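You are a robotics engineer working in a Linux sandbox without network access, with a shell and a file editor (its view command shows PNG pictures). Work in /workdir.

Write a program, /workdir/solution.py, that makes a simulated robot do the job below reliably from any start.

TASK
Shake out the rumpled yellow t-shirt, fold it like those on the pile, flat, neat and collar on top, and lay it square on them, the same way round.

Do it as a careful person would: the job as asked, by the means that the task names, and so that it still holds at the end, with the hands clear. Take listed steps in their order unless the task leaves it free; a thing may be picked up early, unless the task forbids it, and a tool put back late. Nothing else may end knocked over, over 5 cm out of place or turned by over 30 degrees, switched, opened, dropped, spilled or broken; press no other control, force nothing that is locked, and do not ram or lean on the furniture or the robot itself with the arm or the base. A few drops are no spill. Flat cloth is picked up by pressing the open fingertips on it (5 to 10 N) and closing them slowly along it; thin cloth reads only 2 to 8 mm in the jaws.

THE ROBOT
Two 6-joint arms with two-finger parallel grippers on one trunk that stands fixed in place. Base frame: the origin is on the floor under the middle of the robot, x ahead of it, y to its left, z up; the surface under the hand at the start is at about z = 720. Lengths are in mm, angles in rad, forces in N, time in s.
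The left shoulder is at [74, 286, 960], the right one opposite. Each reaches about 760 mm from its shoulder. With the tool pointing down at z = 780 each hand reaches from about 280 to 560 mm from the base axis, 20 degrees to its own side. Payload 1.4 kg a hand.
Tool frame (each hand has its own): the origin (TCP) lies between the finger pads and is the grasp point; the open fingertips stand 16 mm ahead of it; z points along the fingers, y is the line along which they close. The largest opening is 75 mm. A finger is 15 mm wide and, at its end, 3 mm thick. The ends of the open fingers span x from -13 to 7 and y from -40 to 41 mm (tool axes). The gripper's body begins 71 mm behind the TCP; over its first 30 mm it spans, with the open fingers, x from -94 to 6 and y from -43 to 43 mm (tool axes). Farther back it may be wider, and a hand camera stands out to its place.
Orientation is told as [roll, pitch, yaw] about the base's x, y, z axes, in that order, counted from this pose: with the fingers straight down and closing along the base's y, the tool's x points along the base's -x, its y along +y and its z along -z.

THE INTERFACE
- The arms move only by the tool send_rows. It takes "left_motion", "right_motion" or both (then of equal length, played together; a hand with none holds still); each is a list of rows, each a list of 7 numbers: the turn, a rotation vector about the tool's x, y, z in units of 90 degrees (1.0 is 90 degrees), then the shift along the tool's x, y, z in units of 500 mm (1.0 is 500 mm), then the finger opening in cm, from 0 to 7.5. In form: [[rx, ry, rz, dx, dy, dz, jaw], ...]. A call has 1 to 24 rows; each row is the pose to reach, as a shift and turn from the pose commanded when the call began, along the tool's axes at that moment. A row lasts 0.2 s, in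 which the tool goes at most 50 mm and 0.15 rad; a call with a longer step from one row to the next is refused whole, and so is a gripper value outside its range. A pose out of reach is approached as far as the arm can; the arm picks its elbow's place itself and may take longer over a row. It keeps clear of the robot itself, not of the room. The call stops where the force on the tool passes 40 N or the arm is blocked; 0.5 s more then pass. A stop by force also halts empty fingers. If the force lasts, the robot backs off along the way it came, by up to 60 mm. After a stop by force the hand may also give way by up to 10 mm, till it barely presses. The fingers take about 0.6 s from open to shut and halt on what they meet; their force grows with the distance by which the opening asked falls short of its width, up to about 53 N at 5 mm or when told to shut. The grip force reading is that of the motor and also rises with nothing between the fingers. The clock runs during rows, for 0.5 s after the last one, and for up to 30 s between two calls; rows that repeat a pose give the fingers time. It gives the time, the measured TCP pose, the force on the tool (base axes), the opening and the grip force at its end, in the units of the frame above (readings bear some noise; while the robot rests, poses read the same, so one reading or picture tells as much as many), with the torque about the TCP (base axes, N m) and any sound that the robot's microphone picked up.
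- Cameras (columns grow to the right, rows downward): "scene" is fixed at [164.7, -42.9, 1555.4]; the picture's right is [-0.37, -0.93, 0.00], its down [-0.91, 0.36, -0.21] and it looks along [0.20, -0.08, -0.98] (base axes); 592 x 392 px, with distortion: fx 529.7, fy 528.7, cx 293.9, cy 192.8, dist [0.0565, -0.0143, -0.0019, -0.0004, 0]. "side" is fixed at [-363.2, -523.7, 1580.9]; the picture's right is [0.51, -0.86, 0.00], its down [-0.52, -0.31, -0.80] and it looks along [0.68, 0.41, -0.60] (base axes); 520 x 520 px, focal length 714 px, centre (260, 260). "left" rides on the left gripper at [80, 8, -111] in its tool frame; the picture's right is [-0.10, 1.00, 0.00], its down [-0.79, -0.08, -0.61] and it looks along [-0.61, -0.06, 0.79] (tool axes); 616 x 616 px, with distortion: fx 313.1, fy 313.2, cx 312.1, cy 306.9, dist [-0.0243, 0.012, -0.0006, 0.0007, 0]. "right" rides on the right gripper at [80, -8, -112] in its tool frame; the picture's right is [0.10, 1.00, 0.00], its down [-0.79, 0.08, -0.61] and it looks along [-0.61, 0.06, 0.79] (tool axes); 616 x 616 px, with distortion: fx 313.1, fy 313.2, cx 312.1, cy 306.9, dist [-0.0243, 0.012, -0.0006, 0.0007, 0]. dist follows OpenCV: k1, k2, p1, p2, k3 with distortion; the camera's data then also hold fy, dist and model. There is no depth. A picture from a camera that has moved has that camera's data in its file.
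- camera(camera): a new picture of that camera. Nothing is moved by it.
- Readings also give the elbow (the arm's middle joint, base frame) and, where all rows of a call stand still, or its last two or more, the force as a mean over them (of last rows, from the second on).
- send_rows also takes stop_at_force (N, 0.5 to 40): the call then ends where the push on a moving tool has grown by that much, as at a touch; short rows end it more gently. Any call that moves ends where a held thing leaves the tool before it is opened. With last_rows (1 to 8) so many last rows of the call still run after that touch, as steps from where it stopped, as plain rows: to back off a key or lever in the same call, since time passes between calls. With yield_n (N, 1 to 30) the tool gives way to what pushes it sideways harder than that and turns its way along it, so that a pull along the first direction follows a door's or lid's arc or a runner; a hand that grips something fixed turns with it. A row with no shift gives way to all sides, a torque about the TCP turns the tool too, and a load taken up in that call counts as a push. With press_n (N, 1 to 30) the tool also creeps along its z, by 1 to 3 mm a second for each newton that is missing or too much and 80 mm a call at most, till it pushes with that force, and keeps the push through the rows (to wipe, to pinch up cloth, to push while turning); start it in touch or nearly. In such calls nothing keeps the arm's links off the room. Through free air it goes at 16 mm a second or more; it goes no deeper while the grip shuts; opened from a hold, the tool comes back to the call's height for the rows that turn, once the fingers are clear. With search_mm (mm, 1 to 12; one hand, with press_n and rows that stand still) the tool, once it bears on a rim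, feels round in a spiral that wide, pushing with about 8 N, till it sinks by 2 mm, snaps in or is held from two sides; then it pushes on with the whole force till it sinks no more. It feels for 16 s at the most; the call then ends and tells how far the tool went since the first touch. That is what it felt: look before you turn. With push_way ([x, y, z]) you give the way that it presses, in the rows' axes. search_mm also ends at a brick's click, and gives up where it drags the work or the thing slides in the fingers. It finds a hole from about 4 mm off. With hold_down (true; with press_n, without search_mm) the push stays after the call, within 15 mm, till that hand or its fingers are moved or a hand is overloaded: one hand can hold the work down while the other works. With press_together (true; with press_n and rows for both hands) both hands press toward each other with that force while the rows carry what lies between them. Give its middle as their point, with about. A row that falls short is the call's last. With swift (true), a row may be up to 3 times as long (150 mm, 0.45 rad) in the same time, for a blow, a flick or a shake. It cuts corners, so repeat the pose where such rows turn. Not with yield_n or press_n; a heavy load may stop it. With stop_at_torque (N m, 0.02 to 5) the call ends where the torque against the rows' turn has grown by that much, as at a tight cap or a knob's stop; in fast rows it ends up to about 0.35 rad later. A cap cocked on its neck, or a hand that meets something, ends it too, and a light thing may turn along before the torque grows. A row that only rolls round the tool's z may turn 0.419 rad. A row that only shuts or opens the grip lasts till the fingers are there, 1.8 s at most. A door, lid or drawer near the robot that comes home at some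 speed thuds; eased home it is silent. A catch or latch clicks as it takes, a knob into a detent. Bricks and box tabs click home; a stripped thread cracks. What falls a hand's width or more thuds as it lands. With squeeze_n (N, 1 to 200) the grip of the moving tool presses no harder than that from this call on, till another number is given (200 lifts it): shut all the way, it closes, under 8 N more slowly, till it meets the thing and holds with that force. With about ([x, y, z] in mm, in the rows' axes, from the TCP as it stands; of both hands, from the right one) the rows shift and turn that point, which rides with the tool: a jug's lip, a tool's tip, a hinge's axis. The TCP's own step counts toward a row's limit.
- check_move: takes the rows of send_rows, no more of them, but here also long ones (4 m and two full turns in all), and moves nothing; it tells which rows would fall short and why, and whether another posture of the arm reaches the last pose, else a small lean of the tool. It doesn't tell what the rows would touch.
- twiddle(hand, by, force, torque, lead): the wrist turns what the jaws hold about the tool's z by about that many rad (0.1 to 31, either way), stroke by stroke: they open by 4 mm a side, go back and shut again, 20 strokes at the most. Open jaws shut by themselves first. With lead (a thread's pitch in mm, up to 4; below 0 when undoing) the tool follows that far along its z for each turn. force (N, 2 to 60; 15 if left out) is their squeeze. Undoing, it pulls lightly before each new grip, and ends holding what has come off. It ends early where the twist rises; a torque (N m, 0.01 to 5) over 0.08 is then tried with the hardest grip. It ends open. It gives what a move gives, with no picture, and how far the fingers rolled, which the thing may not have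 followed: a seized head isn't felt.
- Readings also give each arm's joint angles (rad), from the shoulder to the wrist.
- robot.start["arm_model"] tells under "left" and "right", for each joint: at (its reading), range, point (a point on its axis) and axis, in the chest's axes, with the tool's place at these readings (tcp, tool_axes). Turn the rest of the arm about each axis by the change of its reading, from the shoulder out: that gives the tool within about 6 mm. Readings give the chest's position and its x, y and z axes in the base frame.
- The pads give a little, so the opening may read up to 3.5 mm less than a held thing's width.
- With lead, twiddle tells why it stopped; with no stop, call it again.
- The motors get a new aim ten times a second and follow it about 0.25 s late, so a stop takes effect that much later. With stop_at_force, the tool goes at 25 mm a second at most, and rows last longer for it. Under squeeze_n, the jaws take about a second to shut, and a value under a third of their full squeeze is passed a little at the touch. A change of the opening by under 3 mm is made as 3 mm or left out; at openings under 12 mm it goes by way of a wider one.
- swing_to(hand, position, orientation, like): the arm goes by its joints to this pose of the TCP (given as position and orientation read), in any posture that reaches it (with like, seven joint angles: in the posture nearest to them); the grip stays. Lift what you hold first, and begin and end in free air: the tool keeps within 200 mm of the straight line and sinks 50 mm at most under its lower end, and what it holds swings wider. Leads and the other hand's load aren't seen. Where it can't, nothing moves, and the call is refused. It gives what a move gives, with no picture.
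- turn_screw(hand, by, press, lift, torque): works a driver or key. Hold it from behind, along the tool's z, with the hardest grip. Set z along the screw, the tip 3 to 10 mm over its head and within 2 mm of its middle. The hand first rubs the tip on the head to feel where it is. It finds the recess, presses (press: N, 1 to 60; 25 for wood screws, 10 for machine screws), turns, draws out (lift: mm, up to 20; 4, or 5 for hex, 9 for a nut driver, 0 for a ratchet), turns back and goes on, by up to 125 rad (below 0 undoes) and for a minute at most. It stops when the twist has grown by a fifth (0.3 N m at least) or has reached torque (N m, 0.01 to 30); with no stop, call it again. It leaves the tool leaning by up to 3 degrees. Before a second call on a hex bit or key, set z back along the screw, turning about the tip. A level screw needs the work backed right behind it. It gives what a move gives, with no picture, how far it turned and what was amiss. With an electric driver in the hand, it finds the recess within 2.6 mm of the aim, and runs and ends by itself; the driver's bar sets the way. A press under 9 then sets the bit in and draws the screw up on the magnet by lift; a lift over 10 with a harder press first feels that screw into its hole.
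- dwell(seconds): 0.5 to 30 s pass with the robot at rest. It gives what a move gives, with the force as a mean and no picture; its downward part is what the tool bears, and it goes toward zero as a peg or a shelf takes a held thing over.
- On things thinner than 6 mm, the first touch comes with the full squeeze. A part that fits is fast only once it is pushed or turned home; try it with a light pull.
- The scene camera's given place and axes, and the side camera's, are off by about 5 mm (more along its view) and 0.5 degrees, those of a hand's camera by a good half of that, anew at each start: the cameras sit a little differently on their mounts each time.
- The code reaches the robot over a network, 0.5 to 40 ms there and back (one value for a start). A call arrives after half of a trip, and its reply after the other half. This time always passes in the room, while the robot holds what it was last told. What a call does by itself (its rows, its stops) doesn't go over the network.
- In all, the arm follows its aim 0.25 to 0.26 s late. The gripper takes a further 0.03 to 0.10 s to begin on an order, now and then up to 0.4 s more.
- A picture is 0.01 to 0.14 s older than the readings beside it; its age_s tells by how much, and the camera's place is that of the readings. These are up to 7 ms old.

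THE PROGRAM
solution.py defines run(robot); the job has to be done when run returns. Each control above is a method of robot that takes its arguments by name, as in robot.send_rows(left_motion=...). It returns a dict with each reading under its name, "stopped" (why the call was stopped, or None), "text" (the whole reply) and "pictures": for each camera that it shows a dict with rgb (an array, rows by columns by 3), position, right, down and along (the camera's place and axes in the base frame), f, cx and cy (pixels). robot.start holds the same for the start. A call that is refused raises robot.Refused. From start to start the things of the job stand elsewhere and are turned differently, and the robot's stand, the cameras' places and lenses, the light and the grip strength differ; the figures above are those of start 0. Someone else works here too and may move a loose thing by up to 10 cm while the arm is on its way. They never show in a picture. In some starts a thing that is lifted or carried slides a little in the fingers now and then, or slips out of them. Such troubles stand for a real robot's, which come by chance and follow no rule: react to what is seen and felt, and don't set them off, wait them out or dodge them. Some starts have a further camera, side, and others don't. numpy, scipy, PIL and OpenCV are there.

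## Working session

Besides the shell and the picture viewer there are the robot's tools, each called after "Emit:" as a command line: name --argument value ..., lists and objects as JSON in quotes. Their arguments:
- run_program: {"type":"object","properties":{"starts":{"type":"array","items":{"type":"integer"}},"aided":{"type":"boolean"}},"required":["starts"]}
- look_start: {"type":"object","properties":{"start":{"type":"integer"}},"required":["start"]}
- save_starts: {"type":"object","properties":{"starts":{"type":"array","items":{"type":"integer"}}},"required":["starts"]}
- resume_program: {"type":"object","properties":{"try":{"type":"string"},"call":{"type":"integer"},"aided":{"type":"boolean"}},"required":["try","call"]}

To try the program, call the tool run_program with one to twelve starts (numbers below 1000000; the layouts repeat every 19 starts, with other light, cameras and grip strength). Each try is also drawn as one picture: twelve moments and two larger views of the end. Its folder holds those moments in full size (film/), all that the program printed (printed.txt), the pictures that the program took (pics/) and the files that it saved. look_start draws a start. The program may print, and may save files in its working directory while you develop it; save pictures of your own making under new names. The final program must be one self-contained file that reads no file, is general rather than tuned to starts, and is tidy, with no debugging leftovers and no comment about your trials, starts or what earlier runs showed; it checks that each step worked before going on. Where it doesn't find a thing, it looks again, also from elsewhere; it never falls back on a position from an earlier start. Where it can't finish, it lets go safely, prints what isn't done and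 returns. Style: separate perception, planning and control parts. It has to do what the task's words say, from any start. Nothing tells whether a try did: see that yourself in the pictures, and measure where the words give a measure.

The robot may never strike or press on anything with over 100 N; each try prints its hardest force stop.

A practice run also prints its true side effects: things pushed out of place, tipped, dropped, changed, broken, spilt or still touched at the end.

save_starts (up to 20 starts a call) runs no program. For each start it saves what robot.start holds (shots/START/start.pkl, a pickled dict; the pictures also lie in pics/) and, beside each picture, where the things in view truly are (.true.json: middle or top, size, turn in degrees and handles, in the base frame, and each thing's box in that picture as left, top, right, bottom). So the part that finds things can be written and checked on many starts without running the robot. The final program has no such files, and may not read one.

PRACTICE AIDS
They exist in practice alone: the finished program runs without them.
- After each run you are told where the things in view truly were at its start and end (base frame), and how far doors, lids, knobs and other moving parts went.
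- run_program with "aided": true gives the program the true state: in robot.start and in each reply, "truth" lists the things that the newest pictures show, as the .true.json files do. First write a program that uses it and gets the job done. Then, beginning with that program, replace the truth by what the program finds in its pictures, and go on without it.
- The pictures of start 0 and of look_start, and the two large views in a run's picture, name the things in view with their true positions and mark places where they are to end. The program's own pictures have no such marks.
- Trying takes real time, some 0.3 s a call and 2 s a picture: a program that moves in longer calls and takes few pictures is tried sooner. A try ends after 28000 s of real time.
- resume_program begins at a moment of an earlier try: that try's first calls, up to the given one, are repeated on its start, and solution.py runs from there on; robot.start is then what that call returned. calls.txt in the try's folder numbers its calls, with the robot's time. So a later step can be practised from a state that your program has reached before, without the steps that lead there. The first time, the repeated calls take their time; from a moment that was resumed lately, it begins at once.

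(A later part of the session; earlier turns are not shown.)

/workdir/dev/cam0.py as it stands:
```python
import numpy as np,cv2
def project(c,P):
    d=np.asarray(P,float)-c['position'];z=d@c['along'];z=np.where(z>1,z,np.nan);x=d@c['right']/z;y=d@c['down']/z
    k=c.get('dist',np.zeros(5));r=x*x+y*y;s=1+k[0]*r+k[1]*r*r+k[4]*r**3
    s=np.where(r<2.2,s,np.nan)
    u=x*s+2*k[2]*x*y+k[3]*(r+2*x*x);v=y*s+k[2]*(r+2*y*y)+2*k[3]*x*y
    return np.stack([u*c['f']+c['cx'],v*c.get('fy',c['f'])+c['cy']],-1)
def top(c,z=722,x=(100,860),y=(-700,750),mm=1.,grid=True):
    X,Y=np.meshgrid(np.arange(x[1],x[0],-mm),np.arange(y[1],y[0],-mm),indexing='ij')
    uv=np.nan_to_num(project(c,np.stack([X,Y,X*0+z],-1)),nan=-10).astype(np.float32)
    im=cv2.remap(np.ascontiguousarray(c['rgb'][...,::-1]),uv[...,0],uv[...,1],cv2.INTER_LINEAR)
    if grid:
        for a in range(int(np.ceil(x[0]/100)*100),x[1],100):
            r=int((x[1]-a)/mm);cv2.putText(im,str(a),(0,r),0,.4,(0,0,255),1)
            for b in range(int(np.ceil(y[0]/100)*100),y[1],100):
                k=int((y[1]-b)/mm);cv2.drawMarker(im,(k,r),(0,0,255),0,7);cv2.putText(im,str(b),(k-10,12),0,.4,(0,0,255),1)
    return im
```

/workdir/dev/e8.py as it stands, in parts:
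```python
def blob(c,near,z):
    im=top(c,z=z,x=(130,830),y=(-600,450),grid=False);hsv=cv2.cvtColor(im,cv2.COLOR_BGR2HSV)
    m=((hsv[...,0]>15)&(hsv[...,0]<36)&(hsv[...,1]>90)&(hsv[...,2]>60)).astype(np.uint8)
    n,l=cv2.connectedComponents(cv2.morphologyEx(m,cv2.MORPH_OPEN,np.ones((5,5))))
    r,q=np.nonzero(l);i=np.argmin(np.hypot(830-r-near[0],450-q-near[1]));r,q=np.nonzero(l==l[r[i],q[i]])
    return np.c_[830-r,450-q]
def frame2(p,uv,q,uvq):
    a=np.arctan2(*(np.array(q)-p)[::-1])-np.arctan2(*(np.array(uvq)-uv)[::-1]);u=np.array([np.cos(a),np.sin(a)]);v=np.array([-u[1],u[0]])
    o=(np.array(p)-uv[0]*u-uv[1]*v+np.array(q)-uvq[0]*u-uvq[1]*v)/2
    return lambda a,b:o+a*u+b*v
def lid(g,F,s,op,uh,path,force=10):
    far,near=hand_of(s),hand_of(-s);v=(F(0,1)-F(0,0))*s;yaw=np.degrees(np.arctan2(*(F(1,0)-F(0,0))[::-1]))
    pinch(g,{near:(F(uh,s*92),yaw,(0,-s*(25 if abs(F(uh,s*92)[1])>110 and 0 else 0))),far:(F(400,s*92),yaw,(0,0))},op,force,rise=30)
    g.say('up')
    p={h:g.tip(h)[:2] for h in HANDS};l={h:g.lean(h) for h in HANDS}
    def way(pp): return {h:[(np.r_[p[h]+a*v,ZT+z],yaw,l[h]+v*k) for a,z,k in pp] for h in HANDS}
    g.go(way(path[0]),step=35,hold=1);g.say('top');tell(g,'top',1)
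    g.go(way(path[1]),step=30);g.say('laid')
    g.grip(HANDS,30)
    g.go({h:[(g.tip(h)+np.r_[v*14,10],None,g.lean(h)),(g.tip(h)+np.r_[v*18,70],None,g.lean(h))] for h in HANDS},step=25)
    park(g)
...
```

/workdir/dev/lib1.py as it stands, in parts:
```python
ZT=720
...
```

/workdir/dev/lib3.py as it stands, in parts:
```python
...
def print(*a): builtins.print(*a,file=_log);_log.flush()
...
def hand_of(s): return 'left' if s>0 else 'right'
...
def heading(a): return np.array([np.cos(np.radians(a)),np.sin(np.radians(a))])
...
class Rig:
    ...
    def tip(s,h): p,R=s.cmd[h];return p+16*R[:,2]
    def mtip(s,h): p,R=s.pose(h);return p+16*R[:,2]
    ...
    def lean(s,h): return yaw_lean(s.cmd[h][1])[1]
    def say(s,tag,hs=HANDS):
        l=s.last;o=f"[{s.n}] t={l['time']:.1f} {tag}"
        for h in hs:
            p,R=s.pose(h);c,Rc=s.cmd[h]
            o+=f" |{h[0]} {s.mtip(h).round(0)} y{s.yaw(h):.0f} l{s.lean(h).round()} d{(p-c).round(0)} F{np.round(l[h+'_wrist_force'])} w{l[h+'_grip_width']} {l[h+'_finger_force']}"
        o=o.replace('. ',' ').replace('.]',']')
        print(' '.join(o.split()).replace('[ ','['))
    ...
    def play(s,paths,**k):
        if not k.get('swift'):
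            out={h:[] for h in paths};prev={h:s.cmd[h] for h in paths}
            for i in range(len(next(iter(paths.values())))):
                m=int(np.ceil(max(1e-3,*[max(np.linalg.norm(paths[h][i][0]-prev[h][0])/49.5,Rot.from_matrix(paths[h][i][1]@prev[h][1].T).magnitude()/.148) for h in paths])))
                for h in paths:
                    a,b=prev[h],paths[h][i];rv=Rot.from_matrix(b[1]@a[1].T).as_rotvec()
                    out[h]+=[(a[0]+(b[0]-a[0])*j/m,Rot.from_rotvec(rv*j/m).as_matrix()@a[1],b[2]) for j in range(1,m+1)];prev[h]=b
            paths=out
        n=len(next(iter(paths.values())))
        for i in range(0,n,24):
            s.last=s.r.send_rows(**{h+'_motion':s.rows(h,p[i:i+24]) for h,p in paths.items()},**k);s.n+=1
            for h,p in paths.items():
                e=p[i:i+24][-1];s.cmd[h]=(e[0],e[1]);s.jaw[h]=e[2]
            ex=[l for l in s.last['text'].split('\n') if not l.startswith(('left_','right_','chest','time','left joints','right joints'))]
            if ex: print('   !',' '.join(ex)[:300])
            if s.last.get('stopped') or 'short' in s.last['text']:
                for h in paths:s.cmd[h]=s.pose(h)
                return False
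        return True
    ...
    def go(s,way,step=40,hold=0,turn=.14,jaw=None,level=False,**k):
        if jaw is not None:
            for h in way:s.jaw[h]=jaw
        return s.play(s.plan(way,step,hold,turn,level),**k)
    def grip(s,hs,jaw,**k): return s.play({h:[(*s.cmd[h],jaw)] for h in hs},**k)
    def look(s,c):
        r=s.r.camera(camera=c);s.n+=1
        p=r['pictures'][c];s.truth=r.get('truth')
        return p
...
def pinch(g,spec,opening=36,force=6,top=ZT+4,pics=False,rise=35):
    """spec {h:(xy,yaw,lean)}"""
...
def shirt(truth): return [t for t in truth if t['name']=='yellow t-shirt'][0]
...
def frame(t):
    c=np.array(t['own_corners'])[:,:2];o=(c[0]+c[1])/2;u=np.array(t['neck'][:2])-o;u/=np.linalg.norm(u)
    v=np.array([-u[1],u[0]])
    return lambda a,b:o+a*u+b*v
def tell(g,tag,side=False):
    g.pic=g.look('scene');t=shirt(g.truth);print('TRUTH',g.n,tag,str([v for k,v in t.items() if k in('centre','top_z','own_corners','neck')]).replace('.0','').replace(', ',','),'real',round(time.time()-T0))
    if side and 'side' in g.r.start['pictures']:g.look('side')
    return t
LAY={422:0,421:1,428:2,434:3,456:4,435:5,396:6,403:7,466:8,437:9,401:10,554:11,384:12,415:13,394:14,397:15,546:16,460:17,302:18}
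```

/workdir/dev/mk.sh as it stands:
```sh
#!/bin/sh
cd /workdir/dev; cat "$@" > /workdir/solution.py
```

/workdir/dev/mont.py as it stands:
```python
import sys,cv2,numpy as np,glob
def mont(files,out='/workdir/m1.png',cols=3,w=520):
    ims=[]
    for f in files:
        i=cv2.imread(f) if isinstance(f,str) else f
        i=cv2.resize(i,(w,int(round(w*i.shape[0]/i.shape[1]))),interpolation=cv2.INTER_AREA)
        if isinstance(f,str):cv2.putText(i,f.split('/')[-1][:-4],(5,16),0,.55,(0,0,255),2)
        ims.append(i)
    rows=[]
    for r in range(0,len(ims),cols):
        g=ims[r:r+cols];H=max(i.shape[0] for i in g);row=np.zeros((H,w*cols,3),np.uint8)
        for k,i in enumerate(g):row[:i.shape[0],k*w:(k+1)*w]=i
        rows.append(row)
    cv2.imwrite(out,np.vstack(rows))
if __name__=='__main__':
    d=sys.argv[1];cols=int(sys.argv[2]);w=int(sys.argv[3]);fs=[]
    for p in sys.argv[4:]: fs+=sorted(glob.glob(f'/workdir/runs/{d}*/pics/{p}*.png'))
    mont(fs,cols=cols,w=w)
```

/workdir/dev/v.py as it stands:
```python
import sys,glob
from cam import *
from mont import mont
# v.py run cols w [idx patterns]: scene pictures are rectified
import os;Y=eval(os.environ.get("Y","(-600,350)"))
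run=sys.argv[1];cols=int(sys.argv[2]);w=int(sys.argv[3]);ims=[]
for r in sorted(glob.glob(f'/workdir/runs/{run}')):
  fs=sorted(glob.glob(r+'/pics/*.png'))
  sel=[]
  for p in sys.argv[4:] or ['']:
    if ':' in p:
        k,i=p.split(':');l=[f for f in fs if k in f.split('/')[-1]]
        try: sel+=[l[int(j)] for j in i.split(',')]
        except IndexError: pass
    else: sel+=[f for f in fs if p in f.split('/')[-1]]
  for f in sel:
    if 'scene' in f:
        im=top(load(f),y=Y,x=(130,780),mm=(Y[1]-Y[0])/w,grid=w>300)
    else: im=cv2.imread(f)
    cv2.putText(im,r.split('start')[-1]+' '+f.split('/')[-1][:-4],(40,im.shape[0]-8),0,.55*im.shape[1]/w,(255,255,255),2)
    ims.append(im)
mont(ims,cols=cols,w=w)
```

```bash
cd /workdir/dev; python3 - <<'EOF'
s=open('lib3.py').read()
s=s.replace("('left_','right_','chest','time','left joints','right joints')","('left_','right_','chest','time','left joints','right joints','stops so far')")
s=s.replace("print('   !',' '.join(ex)[:300])","print('   !',s.n,' '.join(ex).replace('hand out of reach, approached as far as the arm can','').replace('the arm would meet','')[:200])")
open('lib3.py','w').write(s)
e=open('e8.py').read()
open('u3.py','w').write(e[:e.index('def lid(')])
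EOF
cat > e9.py <<'EOF'
def lid(g,F,s,op,path,vs=92,first=False,force=10):
    far,near=hand_of(s),hand_of(-s);uh=max(45,252-F(0,s*92)[0]);vh=92+(92-vs)*(200-uh)/200*0
    def axes(F): return (F(0,1)-F(0,0))*s,np.degrees(np.arctan2(*(F(1,0)-F(0,0))[::-1]))
    v,yaw=axes(F)
    pinch(g,{near:(F(uh,s*vh),yaw,(0,0))},op,force,rise=25)
    p=g.tip(near);back=max(0,F(400,s*92)[0]-612) if first else 0;away=np.array([0,-s*30.])
    g.go({near:[([p[0]-back,p[1],ZT+16],yaw,away)]},step=30)
    if back>5:
        t=tell(g,'drag');F=frame2(g.mtip(near)[:2],(uh,s*vh),t['neck'][:2],(436,0));v,yaw=axes(F)
    pinch(g,{far:(F(400,s*vs),yaw,(0,0))},op,force,rise=25)
    g.say('up')
    p={h:g.tip(h)[:2] for h in HANDS};l={far:g.lean(far),near:away};q=dict(p);y2=yaw;v2=v
    if first:
        D=np.linalg.norm(p[far]-p[near]);y2=0;v2=np.array([0,s*1.])
        yf=s*max(s*(p[far][1]+p[near][1])/2+10,85)
        q={near:np.array([205+uh,yf]),far:np.array([205+uh+D,yf])}
    def way(pp): return {h:[(np.r_[p[h]+(q[h]-p[h])*f+a*v2,ZT+z],yaw+(y2-yaw)*f,l[h]) for a,z,f in pp] for h in HANDS}
    g.go(way(path[0]),step=40,hold=1);g.say('top')
    g.go(way(path[1]),step=30);g.say('laid')
    for h in (far,near):
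        g.go({h:[(g.tip(h)+np.r_[v2*4,-3],None,(g.lean(h)[0],s*12))]})
        g.grip([h],30)
        g.go({h:[(g.tip(h)+np.r_[v2*14,10],None,g.lean(h)),(g.tip(h)+np.r_[v2*18,70],None,g.lean(h)),([330,SIGN[h]*420,880],SIGN[h]*20)]},step=48)
def run(robot):
    g=Rig(robot);t=shirt(robot.start['truth']);F=frame(t);cy=t['centre'][1];L=LAY[int(t['centre'][0])]
    V=dict(d=65,lean=28,op=70,force=14,path='hang',vs=92,dd=0,dl=0)
    V.update({0:{},1:dict(d=48,lean=36),2:dict(d=82,op=60),3:dict(path='min'),4:dict(path='lid'),5:dict(path='z'),9:dict(vs=75),10:dict(path='min',vs=78),13:dict(path='lid',d=50,lean=35),7:dict(dd=6),8:dict(dd=-9),17:dict(dl=14)}[L]);print(V)
    s=1 if cy<0 else -1
    g.go({h:[([330,SIGN[h]*420,900],SIGN[h]*20)] for h in HANDS},step=48)
    lid(g,F,s,50,([(-30,100,0),(-120,210,.3),(-190,250,1),(-150,255,1),(-190,250,1),(-150,255,1),(-190,245,1)],[(-165,175,1),(-35,40,1),(-4,20,1)]),V['vs'],True)
    t=tell(g,'A');c=np.array(t['own_corners'])[:,:2]
    F=frame2(c[1] if s>0 else c[0],(0,-s*166.5),t['neck'][:2],(436,0))
    lid(g,F,-s,50,([(-25,80,0),(-80,140,0),(-130,163,0)],[(-60,60,0),(-9,20,0)]),V['vs'])
    t=tell(g,'B',1);P=blob(g.pic,t['centre'],728);nk=np.array(t['neck'][:2])
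    (cx,cy),(w,l),a=cv2.minAreaRect(P.astype(np.float32));print('rect',np.round([cx,cy,w,l,a]))
    a=(a+45)%90-45;u=heading(a);v=heading(a+90);c=nk-214*u;d=V['d'];ln=V['lean']
    if V['path']=='z':
        c=nk-38*u;d=88
        pinch(g,{h:(c+SIGN[h]*d*v,a,(0,0)) for h in HANDS},50,12,top=ZT+8,pics=True);g.say('up')
        def way(pp): return {h:[(np.r_[x,c[1]+SIGN[h]*(d-4),ZT+z],0,(0,SIGN[h]*10)) for x,z in pp] for h in HANDS}
        g.go(way([(540,150),(450,330),(480,415)]),hold=2);g.say('hang');tell(g,'hang',1)
        for h in HANDS:g.look(h)
        g.go(way([(480,385),(270,190)]),step=30);tell(g,'half',1)
        g.go(way([(290,180),(380,140),(455,35)]),step=30);g.say('laid')
    else:
        pinch(g,{h:(c+SIGN[h]*d*v,a-SIGN[h]*90,SIGN[h]*ln*v) for h in HANDS},V['op'],V['force'],top=ZT+8);g.say('up')
        def way(pp): return {h:[(np.r_[c[0]+a,c[1]+SIGN[h]*(d+V['dd']),ZT+z],-SIGN[h]*90,(0,SIGN[h]*(ln+V['dl']))) for a,z in pp] for h in HANDS}
        up,down={'hang':([(0,130),(30,225),(90,225)],[(70,180),(-125,45),(-155,28)]),
                 'min':([(0,100),(30,165),(70,170)],[(0,150),(-125,45),(-155,28)]),
                 'lid':([(20,80),(70,140),(140,172),(190,175)],[(120,150),(40,70),(-5,28)])}[V['path']]
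        g.go(way(up),step=30,hold=1);g.say('hang');tell(g,'hang',1)
        g.look('left')
        g.go(way(down),step=25);g.say('laid')
    g.grip(HANDS,30)
    g.go({h:[(g.tip(h)+[-22,0,0],None,g.lean(h)),(g.tip(h)+[-26,SIGN[h]*20,90],None,g.lean(h)),([330,SIGN[h]*420,880],SIGN[h]*20)] for h in HANDS},step=45)
    tell(g,'end',1)
EOF
./mk.sh lib3.py cam0.py u3.py e9.py
```

```text
(no output)
```

Emit:
run_program --starts '[0,1,2,3,4,5,7,8,9,10,13,17]' --aided true

```text
start 0: the program ran to its end; ended at 105 s after 60 calls; force stops 0; side effects: none; picture: runs/013_start0/film.png
truly, at the start (base frame, mm): yellow t-shirt middle [422.0, -74.0, 722.0], its own corners (two of the hem, then the upper outer ends) [[198.0, 103.0, 722.0], [183.0, -230.0, 722.0], [525.0, -332.0, 723.0], [548.0, 173.0, 723.0]], the middle of its top edge [625.0, -83.0, 722.0], 100% lying open; folded yellow t-shirt middle [371.0, -488.0, 751.0], turned -89.0 degrees; folded yellow t-shirt middle [369.0, -485.0, 730.0], turned -91.0 degrees; checked tea towel middle [364.0, 360.0, 733.0], its own corners [[203.0, 254.0, 721.0], [487.0, 214.0, 721.0], [517.0, 467.0, 721.0], [239.0, 479.0, 721.0]], 48% lying open
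truly, at the end (base frame, mm): yellow t-shirt middle [354.0, 71.0, 739.0], its own corners (two of the hem, then the upper outer ends) [[395.0, 161.0, 734.0], [415.0, 102.0, 721.0], [433.0, 126.0, 721.0], [396.0, 60.0, 747.0]], the middle of its top edge [453.0, 106.0, 726.0], 25% lying open; folded yellow t-shirt middle [371.0, -488.0, 751.0], turned -89.0 degrees; checked tea towel middle [364.0, 360.0, 733.0], its own corners [[203.0, 254.0, 721.0], [487.0, 214.0, 721.0], [517.0, 467.0, 721.0], [239.0, 479.0, 721.0]], 48% lying open; folded yellow t-shirt middle [369.0, -485.0, 730.0], turned -91.0 degrees

start 1: the program ran to its end; ended at 111 s after 60 calls; force stops 0; side effects: none; picture: runs/013_start1/film.png
truly, at the start (base frame, mm): yellow t-shirt middle [421.0, 15.0, 722.0], its own corners (two of the hem, then the upper outer ends) [[183.0, 172.0, 722.0], [197.0, -161.0, 722.0], [546.0, -232.0, 722.0], [525.0, 272.0, 723.0]], the middle of its top edge [624.0, 23.0, 722.0], 100% lying open; folded yellow t-shirt middle [371.0, -388.0, 751.0], turned -89.0 degrees; checked tea towel middle [364.0, 460.0, 733.0], its own corners [[203.0, 354.0, 721.0], [487.0, 313.0, 721.0], [517.0, 566.0, 721.0], [240.0, 579.0, 721.0]], 48% lying open; folded yellow t-shirt middle [369.0, -385.0, 730.0], turned -91.0 degrees
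truly, at the end (base frame, mm): yellow t-shirt middle [334.0, -8.0, 734.0], its own corners (two of the hem, then the upper outer ends) [[415.0, 45.0, 722.0], [421.0, -34.0, 725.0], [393.0, 26.0, 735.0], [415.0, -12.0, 730.0]], the middle of its top edge [447.0, -10.0, 722.0], 29% lying open; folded yellow t-shirt middle [371.0, -388.0, 751.0], turned -89.0 degrees; checked tea towel middle [364.0, 460.0, 733.0], its own corners [[203.0, 354.0, 721.0], [487.0, 313.0, 721.0], [517.0, 566.0, 721.0], [240.0, 579.0, 721.0]], 48% lying open; folded yellow t-shirt middle [369.0, -385.0, 730.0], turned -91.0 degrees

start 2: the program ran to its end; ended at 105 s after 59 calls; force stops 0; side effects: none; picture: runs/013_start2/film.png
truly, at the start (base frame, mm): yellow t-shirt middle [428.0, -19.0, 722.0], its own corners (two of the hem, then the upper outer ends) [[202.0, 154.0, 722.0], [192.0, -179.0, 722.0], [535.0, -275.0, 722.0], [550.0, 229.0, 723.0]], the middle of its top edge [631.0, -25.0, 722.0], 100% lying open; folded yellow t-shirt middle [371.0, -438.0, 751.0], turned -89.0 degrees; folded yellow t-shirt middle [369.0, -435.0, 730.0], turned -91.0 degrees; checked tea towel middle [364.0, 410.0, 733.0], its own corners [[203.0, 304.0, 721.0], [487.0, 263.0, 721.0], [517.0, 516.0, 721.0], [240.0, 529.0, 721.0]], 48% lying open
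truly, at the end (base frame, mm): yellow t-shirt middle [376.0, 58.0, 742.0], its own corners (two of the hem, then the upper outer ends) [[415.0, 139.0, 722.0], [299.0, 52.0, 722.0], [439.0, 98.0, 721.0], [433.0, 45.0, 730.0]], the middle of its top edge [461.0, 79.0, 727.0], 23% lying open; folded yellow t-shirt middle [371.0, -438.0, 751.0], turned -89.0 degrees; checked tea towel middle [364.0, 410.0, 733.0], its own corners [[203.0, 304.0, 721.0], [487.0, 263.0, 721.0], [517.0, 516.0, 721.0], [240.0, 529.0, 721.0]], 48% lying open; folded yellow t-shirt middle [369.0, -435.0, 730.0], turned -91.0 degrees

start 3: the program ran to its end; ended at 110 s after 60 calls; force stops 0; side effects: none; picture: runs/013_start3/film.png
truly, at the start (base frame, mm): yellow t-shirt middle [434.0, 25.0, 722.0], its own corners (two of the hem, then the upper outer ends) [[200.0, 187.0, 722.0], [206.0, -146.0, 722.0], [554.0, -225.0, 723.0], [544.0, 279.0, 723.0]], the middle of its top edge [637.0, 29.0, 722.0], 100% lying open; folded yellow t-shirt middle [371.0, -388.0, 751.0], turned -89.0 degrees; folded yellow t-shirt middle [369.0, -385.0, 730.0], turned -91.0 degrees; checked tea towel middle [364.0, 460.0, 733.0], its own corners [[203.0, 354.0, 721.0], [487.0, 313.0, 721.0], [517.0, 566.0, 721.0], [240.0, 579.0, 721.0]], 48% lying open
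truly, at the end (base frame, mm): yellow t-shirt middle [346.0, -52.0, 743.0], its own corners (two of the hem, then the upper outer ends) [[263.0, -3.0, 726.0], [360.0, -71.0, 721.0], [401.0, -45.0, 746.0], [425.0, -97.0, 721.0]], the middle of its top edge [444.0, -83.0, 722.0], 25% lying open; folded yellow t-shirt middle [371.0, -388.0, 751.0], turned -89.0 degrees; checked tea towel middle [364.0, 460.0, 733.0], its own corners [[203.0, 354.0, 721.0], [487.0, 313.0, 721.0], [517.0, 566.0, 721.0], [240.0, 579.0, 721.0]], 48% lying open; folded yellow t-shirt middle [369.0, -385.0, 730.0], turned -91.0 degrees

start 4: the program ran to its end; ended at 102 s after 61 calls; force stops 1, the hardest at 40 N; side effects: none; picture: runs/013_start4/film.png
truly, at the start (base frame, mm): yellow t-shirt middle [456.0, -31.0, 722.0], its own corners (two of the hem, then the upper outer ends) [[216.0, 123.0, 722.0], [234.0, -209.0, 722.0], [584.0, -277.0, 723.0], [557.0, 227.0, 723.0]], the middle of its top edge [659.0, -20.0, 722.0], 100% lying open; folded yellow t-shirt middle [421.0, -438.0, 751.0], turned -89.0 degrees; folded yellow t-shirt middle [419.0, -435.0, 730.0], turned -91.0 degrees; checked tea towel middle [414.0, 410.0, 733.0], its own corners [[253.0, 304.0, 721.0], [537.0, 263.0, 721.0], [567.0, 516.0, 721.0], [290.0, 529.0, 721.0]], 48% lying open
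truly, at the end (base frame, mm): yellow t-shirt middle [500.0, 37.0, 739.0], its own corners (two of the hem, then the upper outer ends) [[569.0, 117.0, 726.0], [552.0, 101.0, 738.0], [599.0, 29.0, 721.0], [530.0, 5.0, 721.0]], the middle of its top edge [603.0, 30.0, 724.0], 25% lying open; checked tea towel middle [414.0, 410.0, 733.0], its own corners [[253.0, 304.0, 721.0], [537.0, 263.0, 721.0], [567.0, 516.0, 721.0], [290.0, 529.0, 721.0]], 48% lying open; folded yellow t-shirt middle [421.0, -438.0, 751.0], turned -89.0 degrees; folded yellow t-shirt middle [419.0, -435.0, 730.0], turned -91.0 degrees

start 5: the program ran to its end; ended at 109 s after 69 calls; force stops 0; side effects: none; picture: runs/013_start5/film.png
truly, at the start (base frame, mm): yellow t-shirt middle [435.0, -31.0, 722.0], its own corners (two of the hem, then the upper outer ends) [[215.0, 151.0, 722.0], [193.0, -182.0, 722.0], [533.0, -290.0, 723.0], [566.0, 214.0, 723.0]], the middle of its top edge [638.0, -44.0, 722.0], 100% lying open; folded yellow t-shirt middle [371.0, -438.0, 751.0], turned -89.0 degrees; folded yellow t-shirt middle [369.0, -435.0, 730.0], turned -91.0 degrees; checked tea towel middle [364.0, 410.0, 733.0], its own corners [[203.0, 304.0, 721.0], [487.0, 263.0, 721.0], [517.0, 516.0, 721.0], [240.0, 529.0, 721.0]], 48% lying open
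truly, at the end (base frame, mm): yellow t-shirt middle [362.0, 7.0, 733.0], its own corners (two of the hem, then the upper outer ends) [[438.0, 153.0, 722.0], [439.0, -123.0, 725.0], [346.0, -154.0, 742.0], [343.0, 74.0, 725.0]], the middle of its top edge [487.0, -1.0, 722.0], 42% lying open; folded yellow t-shirt middle [371.0, -438.0, 751.0], turned -89.0 degrees; checked tea towel middle [364.0, 410.0, 733.0], its own corners [[203.0, 304.0, 721.0], [487.0, 263.0, 721.0], [517.0, 516.0, 721.0], [240.0, 529.0, 721.0]], 48% lying open; folded yellow t-shirt middle [369.0, -435.0, 730.0], turned -91.0 degrees

start 7: the program ran to its end; ended at 104 s after 59 calls; force stops 0; side effects: none; picture: runs/013_start7/film.png
truly, at the start (base frame, mm): yellow t-shirt middle [403.0, -28.0, 722.0], its own corners (two of the hem, then the upper outer ends) [[169.0, 135.0, 722.0], [174.0, -198.0, 722.0], [522.0, -279.0, 723.0], [514.0, 226.0, 723.0]], the middle of its top edge [606.0, -25.0, 722.0], 100% lying open; folded yellow t-shirt middle [371.0, -438.0, 751.0], turned -89.0 degrees; folded yellow t-shirt middle [369.0, -435.0, 730.0], turned -91.0 degrees; checked tea towel middle [364.0, 410.0, 733.0], its own corners [[203.0, 304.0, 721.0], [487.0, 263.0, 721.0], [517.0, 516.0, 721.0], [240.0, 529.0, 721.0]], 48% lying open
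truly, at the end (base frame, mm): yellow t-shirt middle [336.0, 41.0, 736.0], its own corners (two of the hem, then the upper outer ends) [[407.0, 109.0, 730.0], [387.0, 19.0, 725.0], [445.0, 23.0, 730.0], [378.0, 29.0, 732.0]], the middle of its top edge [449.0, 79.0, 722.0], 32% lying open; folded yellow t-shirt middle [371.0, -438.0, 751.0], turned -89.0 degrees; checked tea towel middle [364.0, 410.0, 733.0], its own corners [[203.0, 304.0, 721.0], [487.0, 263.0, 721.0], [517.0, 516.0, 721.0], [240.0, 529.0, 721.0]], 48% lying open; folded yellow t-shirt middle [369.0, -435.0, 730.0], turned -91.0 degrees

start 8: the program ran to its end; ended at 106 s after 60 calls; force stops 0; side effects: none; picture: runs/013_start8/film.png
truly, at the start (base frame, mm): yellow t-shirt middle [466.0, -85.0, 722.0], its own corners (two of the hem, then the upper outer ends) [[238.0, 86.0, 722.0], [231.0, -246.0, 722.0], [575.0, -340.0, 723.0], [587.0, 164.0, 723.0]], the middle of its top edge [669.0, -90.0, 722.0], 100% lying open; folded yellow t-shirt middle [421.0, -488.0, 751.0], turned -89.0 degrees; folded yellow t-shirt middle [419.0, -485.0, 730.0], turned -91.0 degrees; checked tea towel middle [414.0, 360.0, 733.0], its own corners [[253.0, 254.0, 721.0], [537.0, 213.0, 721.0], [567.0, 466.0, 721.0], [290.0, 479.0, 721.0]], 48% lying open
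truly, at the end (base frame, mm): yellow t-shirt middle [345.0, 43.0, 737.0], its own corners (two of the hem, then the upper outer ends) [[414.0, 142.0, 729.0], [393.0, 106.0, 732.0], [415.0, 82.0, 726.0], [401.0, 25.0, 740.0]], the middle of its top edge [452.0, 40.0, 726.0], 25% lying open; folded yellow t-shirt middle [421.0, -488.0, 751.0], turned -89.0 degrees; checked tea towel middle [414.0, 360.0, 733.0], its own corners [[253.0, 254.0, 721.0], [537.0, 213.0, 721.0], [567.0, 466.0, 721.0], [290.0, 479.0, 721.0]], 48% lying open; folded yellow t-shirt middle [419.0, -485.0, 730.0], turned -91.0 degrees

start 9: the program ran to its end; ended at 111 s after 59 calls; force stops 0; side effects: none; picture: runs/013_start9/film.png
truly, at the start (base frame, mm): yellow t-shirt middle [437.0, -45.0, 722.0], its own corners (two of the hem, then the upper outer ends) [[205.0, 121.0, 722.0], [206.0, -212.0, 722.0], [553.0, -297.0, 723.0], [551.0, 208.0, 723.0]], the middle of its top edge [640.0, -45.0, 722.0], 100% lying open; folded yellow t-shirt middle [371.0, -438.0, 751.0], turned -89.0 degrees; folded yellow t-shirt middle [369.0, -435.0, 730.0], turned -91.0 degrees; checked tea towel middle [364.0, 410.0, 733.0], its own corners [[203.0, 304.0, 721.0], [487.0, 263.0, 721.0], [517.0, 516.0, 721.0], [240.0, 529.0, 721.0]], 48% lying open
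truly, at the end (base frame, mm): yellow t-shirt middle [349.0, 71.0, 739.0], its own corners (two of the hem, then the upper outer ends) [[417.0, 163.0, 722.0], [399.0, 115.0, 738.0], [429.0, 58.0, 723.0], [385.0, 35.0, 744.0]], the middle of its top edge [452.0, 108.0, 722.0], 22% lying open; folded yellow t-shirt middle [371.0, -438.0, 751.0], turned -89.0 degrees; checked tea towel middle [364.0, 410.0, 733.0], its own corners [[203.0, 304.0, 721.0], [487.0, 263.0, 721.0], [517.0, 516.0, 721.0], [240.0, 529.0, 721.0]], 48% lying open; folded yellow t-shirt middle [369.0, -435.0, 730.0], turned -91.0 degrees

start 10: the program ran to its end; ended at 110 s after 60 calls; force stops 0; side effects: none; picture: runs/013_start10/film.png
truly, at the start (base frame, mm): yellow t-shirt middle [401.0, 25.0, 722.0], its own corners (two of the hem, then the upper outer ends) [[159.0, 177.0, 722.0], [181.0, -156.0, 722.0], [532.0, -219.0, 723.0], [499.0, 284.0, 723.0]], the middle of its top edge [604.0, 38.0, 722.0], 100% lying open; folded yellow t-shirt middle [371.0, -388.0, 751.0], turned -89.0 degrees; folded yellow t-shirt middle [369.0, -385.0, 730.0], turned -91.0 degrees; checked tea towel middle [364.0, 460.0, 733.0], its own corners [[203.0, 354.0, 721.0], [487.0, 313.0, 721.0], [517.0, 566.0, 721.0], [240.0, 579.0, 721.0]], 48% lying open
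truly, at the end (base frame, mm): yellow t-shirt middle [458.0, -45.0, 735.0], its own corners (two of the hem, then the upper outer ends) [[264.0, -134.0, 722.0], [307.0, -132.0, 735.0], [594.0, 32.0, 724.0], [517.0, 42.0, 729.0]], the middle of its top edge [606.0, -60.0, 722.0], 35% lying open; folded yellow t-shirt middle [371.0, -388.0, 751.0], turned -89.0 degrees; folded yellow t-shirt middle [369.0, -385.0, 730.0], turned -91.0 degrees; checked tea towel middle [364.0, 460.0, 733.0], its own corners [[203.0, 354.0, 721.0], [487.0, 313.0, 721.0], [517.0, 566.0, 721.0], [240.0, 579.0, 721.0]], 48% lying open

start 13: the program ran to its end; ended at 106 s after 60 calls; force stops 0; side effects: none; picture: runs/013_start13/film.png
truly, at the start (base frame, mm): yellow t-shirt middle [415.0, 63.0, 722.0], its own corners (two of the hem, then the upper outer ends) [[182.0, 227.0, 722.0], [186.0, -106.0, 722.0], [533.0, -188.0, 723.0], [527.0, 317.0, 723.0]], the middle of its top edge [618.0, 65.0, 722.0], 100% lying open; folded yellow t-shirt middle [371.0, -338.0, 751.0], turned -89.0 degrees; folded yellow t-shirt middle [369.0, -335.0, 730.0], turned -91.0 degrees; checked tea towel middle [364.0, 510.0, 733.0], its own corners [[203.0, 404.0, 721.0], [487.0, 363.0, 721.0], [517.0, 616.0, 721.0], [240.0, 629.0, 721.0]], 48% lying open
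truly, at the end (base frame, mm): yellow t-shirt middle [473.0, -15.0, 740.0], its own corners (two of the hem, then the upper outer ends) [[503.0, 22.0, 721.0], [545.0, -34.0, 723.0], [531.0, 30.0, 755.0], [507.0, -21.0, 747.0]], the middle of its top edge [578.0, -7.0, 722.0], 23% lying open; folded yellow t-shirt middle [371.0, -338.0, 751.0], turned -89.0 degrees; folded yellow t-shirt middle [369.0, -335.0, 730.0], turned -91.0 degrees; checked tea towel middle [364.0, 510.0, 733.0], its own corners [[203.0, 404.0, 721.0], [487.0, 363.0, 721.0], [517.0, 616.0, 721.0], [240.0, 629.0, 721.0]], 48% lying open

start 17: the program ran to its end; ended at 104 s after 61 calls; force stops 1, the hardest at 40 N; side effects: none; picture: runs/013_start17/film.png
truly, at the start (base frame, mm): yellow t-shirt middle [460.0, 110.0, 722.0], its own corners (two of the hem, then the upper outer ends) [[221.0, 266.0, 722.0], [236.0, -67.0, 722.0], [586.0, -137.0, 723.0], [563.0, 367.0, 723.0]], the middle of its top edge [663.0, 119.0, 722.0], 100% lying open; folded yellow t-shirt middle [371.0, -288.0, 751.0], turned -89.0 degrees; folded yellow t-shirt middle [369.0, -285.0, 730.0], turned -91.0 degrees; checked tea towel middle [364.0, 560.0, 733.0], its own corners [[203.0, 454.0, 721.0], [487.0, 413.0, 721.0], [517.0, 666.0, 721.0], [240.0, 679.0, 721.0]], 48% lying open
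truly, at the end (base frame, mm): yellow t-shirt middle [360.0, -35.0, 746.0], its own corners (two of the hem, then the upper outer ends) [[346.0, -60.0, 721.0], [421.0, -70.0, 726.0], [417.0, -18.0, 737.0], [443.0, -71.0, 721.0]], the middle of its top edge [454.0, -93.0, 743.0], 23% lying open; folded yellow t-shirt middle [371.0, -288.0, 751.0], turned -89.0 degrees; folded yellow t-shirt middle [369.0, -285.0, 730.0], turned -91.0 degrees; checked tea towel middle [364.0, 560.0, 733.0], its own corners [[203.0, 454.0, 721.0], [487.0, 413.0, 721.0], [517.0, 666.0, 721.0], [240.0, 679.0, 721.0]], 48% lying open
```

```bash
cd /workdir/dev; Y="(-260,260)" python3 v.py '013_*' 8 210 scene:-3,-1; grep -c '!' ../runs/013_*/log.txt | tr '\n' ' '; grep -h '!' ../runs/013_*/log.txt | head -12 | cut -c1-150
```

```text
../runs/013_start0/log.txt:0 ../runs/013_start1/log.txt:0 ../runs/013_start10/log.txt:0 ../runs/013_start13/log.txt:0 ../runs/013_start17/log.txt:1 ../runs/013_start2/log.txt:0 ../runs/013_start3/log.txt:0 ../runs/013_start4/log.txt:3 ../runs/013_start5/log.txt:0 ../runs/013_start7/log.txt:0 ../runs/013_start8/log.txt:0 ../runs/013_start9/log.txt:1    ! 49 stopped in row 1 (left hand): the force on the tool passed its limit at 40 N (the readings are from after the stop); the commanded pose is now
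   ! 4 right : row 2 (row 2:  the robot's body; short by 0.0 mm and 0.0 rad)
   ! 5 right : row 1 (row 1:  the robot's body; short by 1.0 mm and 0.0 rad)
   ! 51 stopped in row 1 (right hand): the force on the tool passed its limit at 40 N (the readings are from after the stop); the commanded pose is no
   ! 50 stopped in row 3 (right hand): the held thing left the tool; the commanded pose is now the measured one
```

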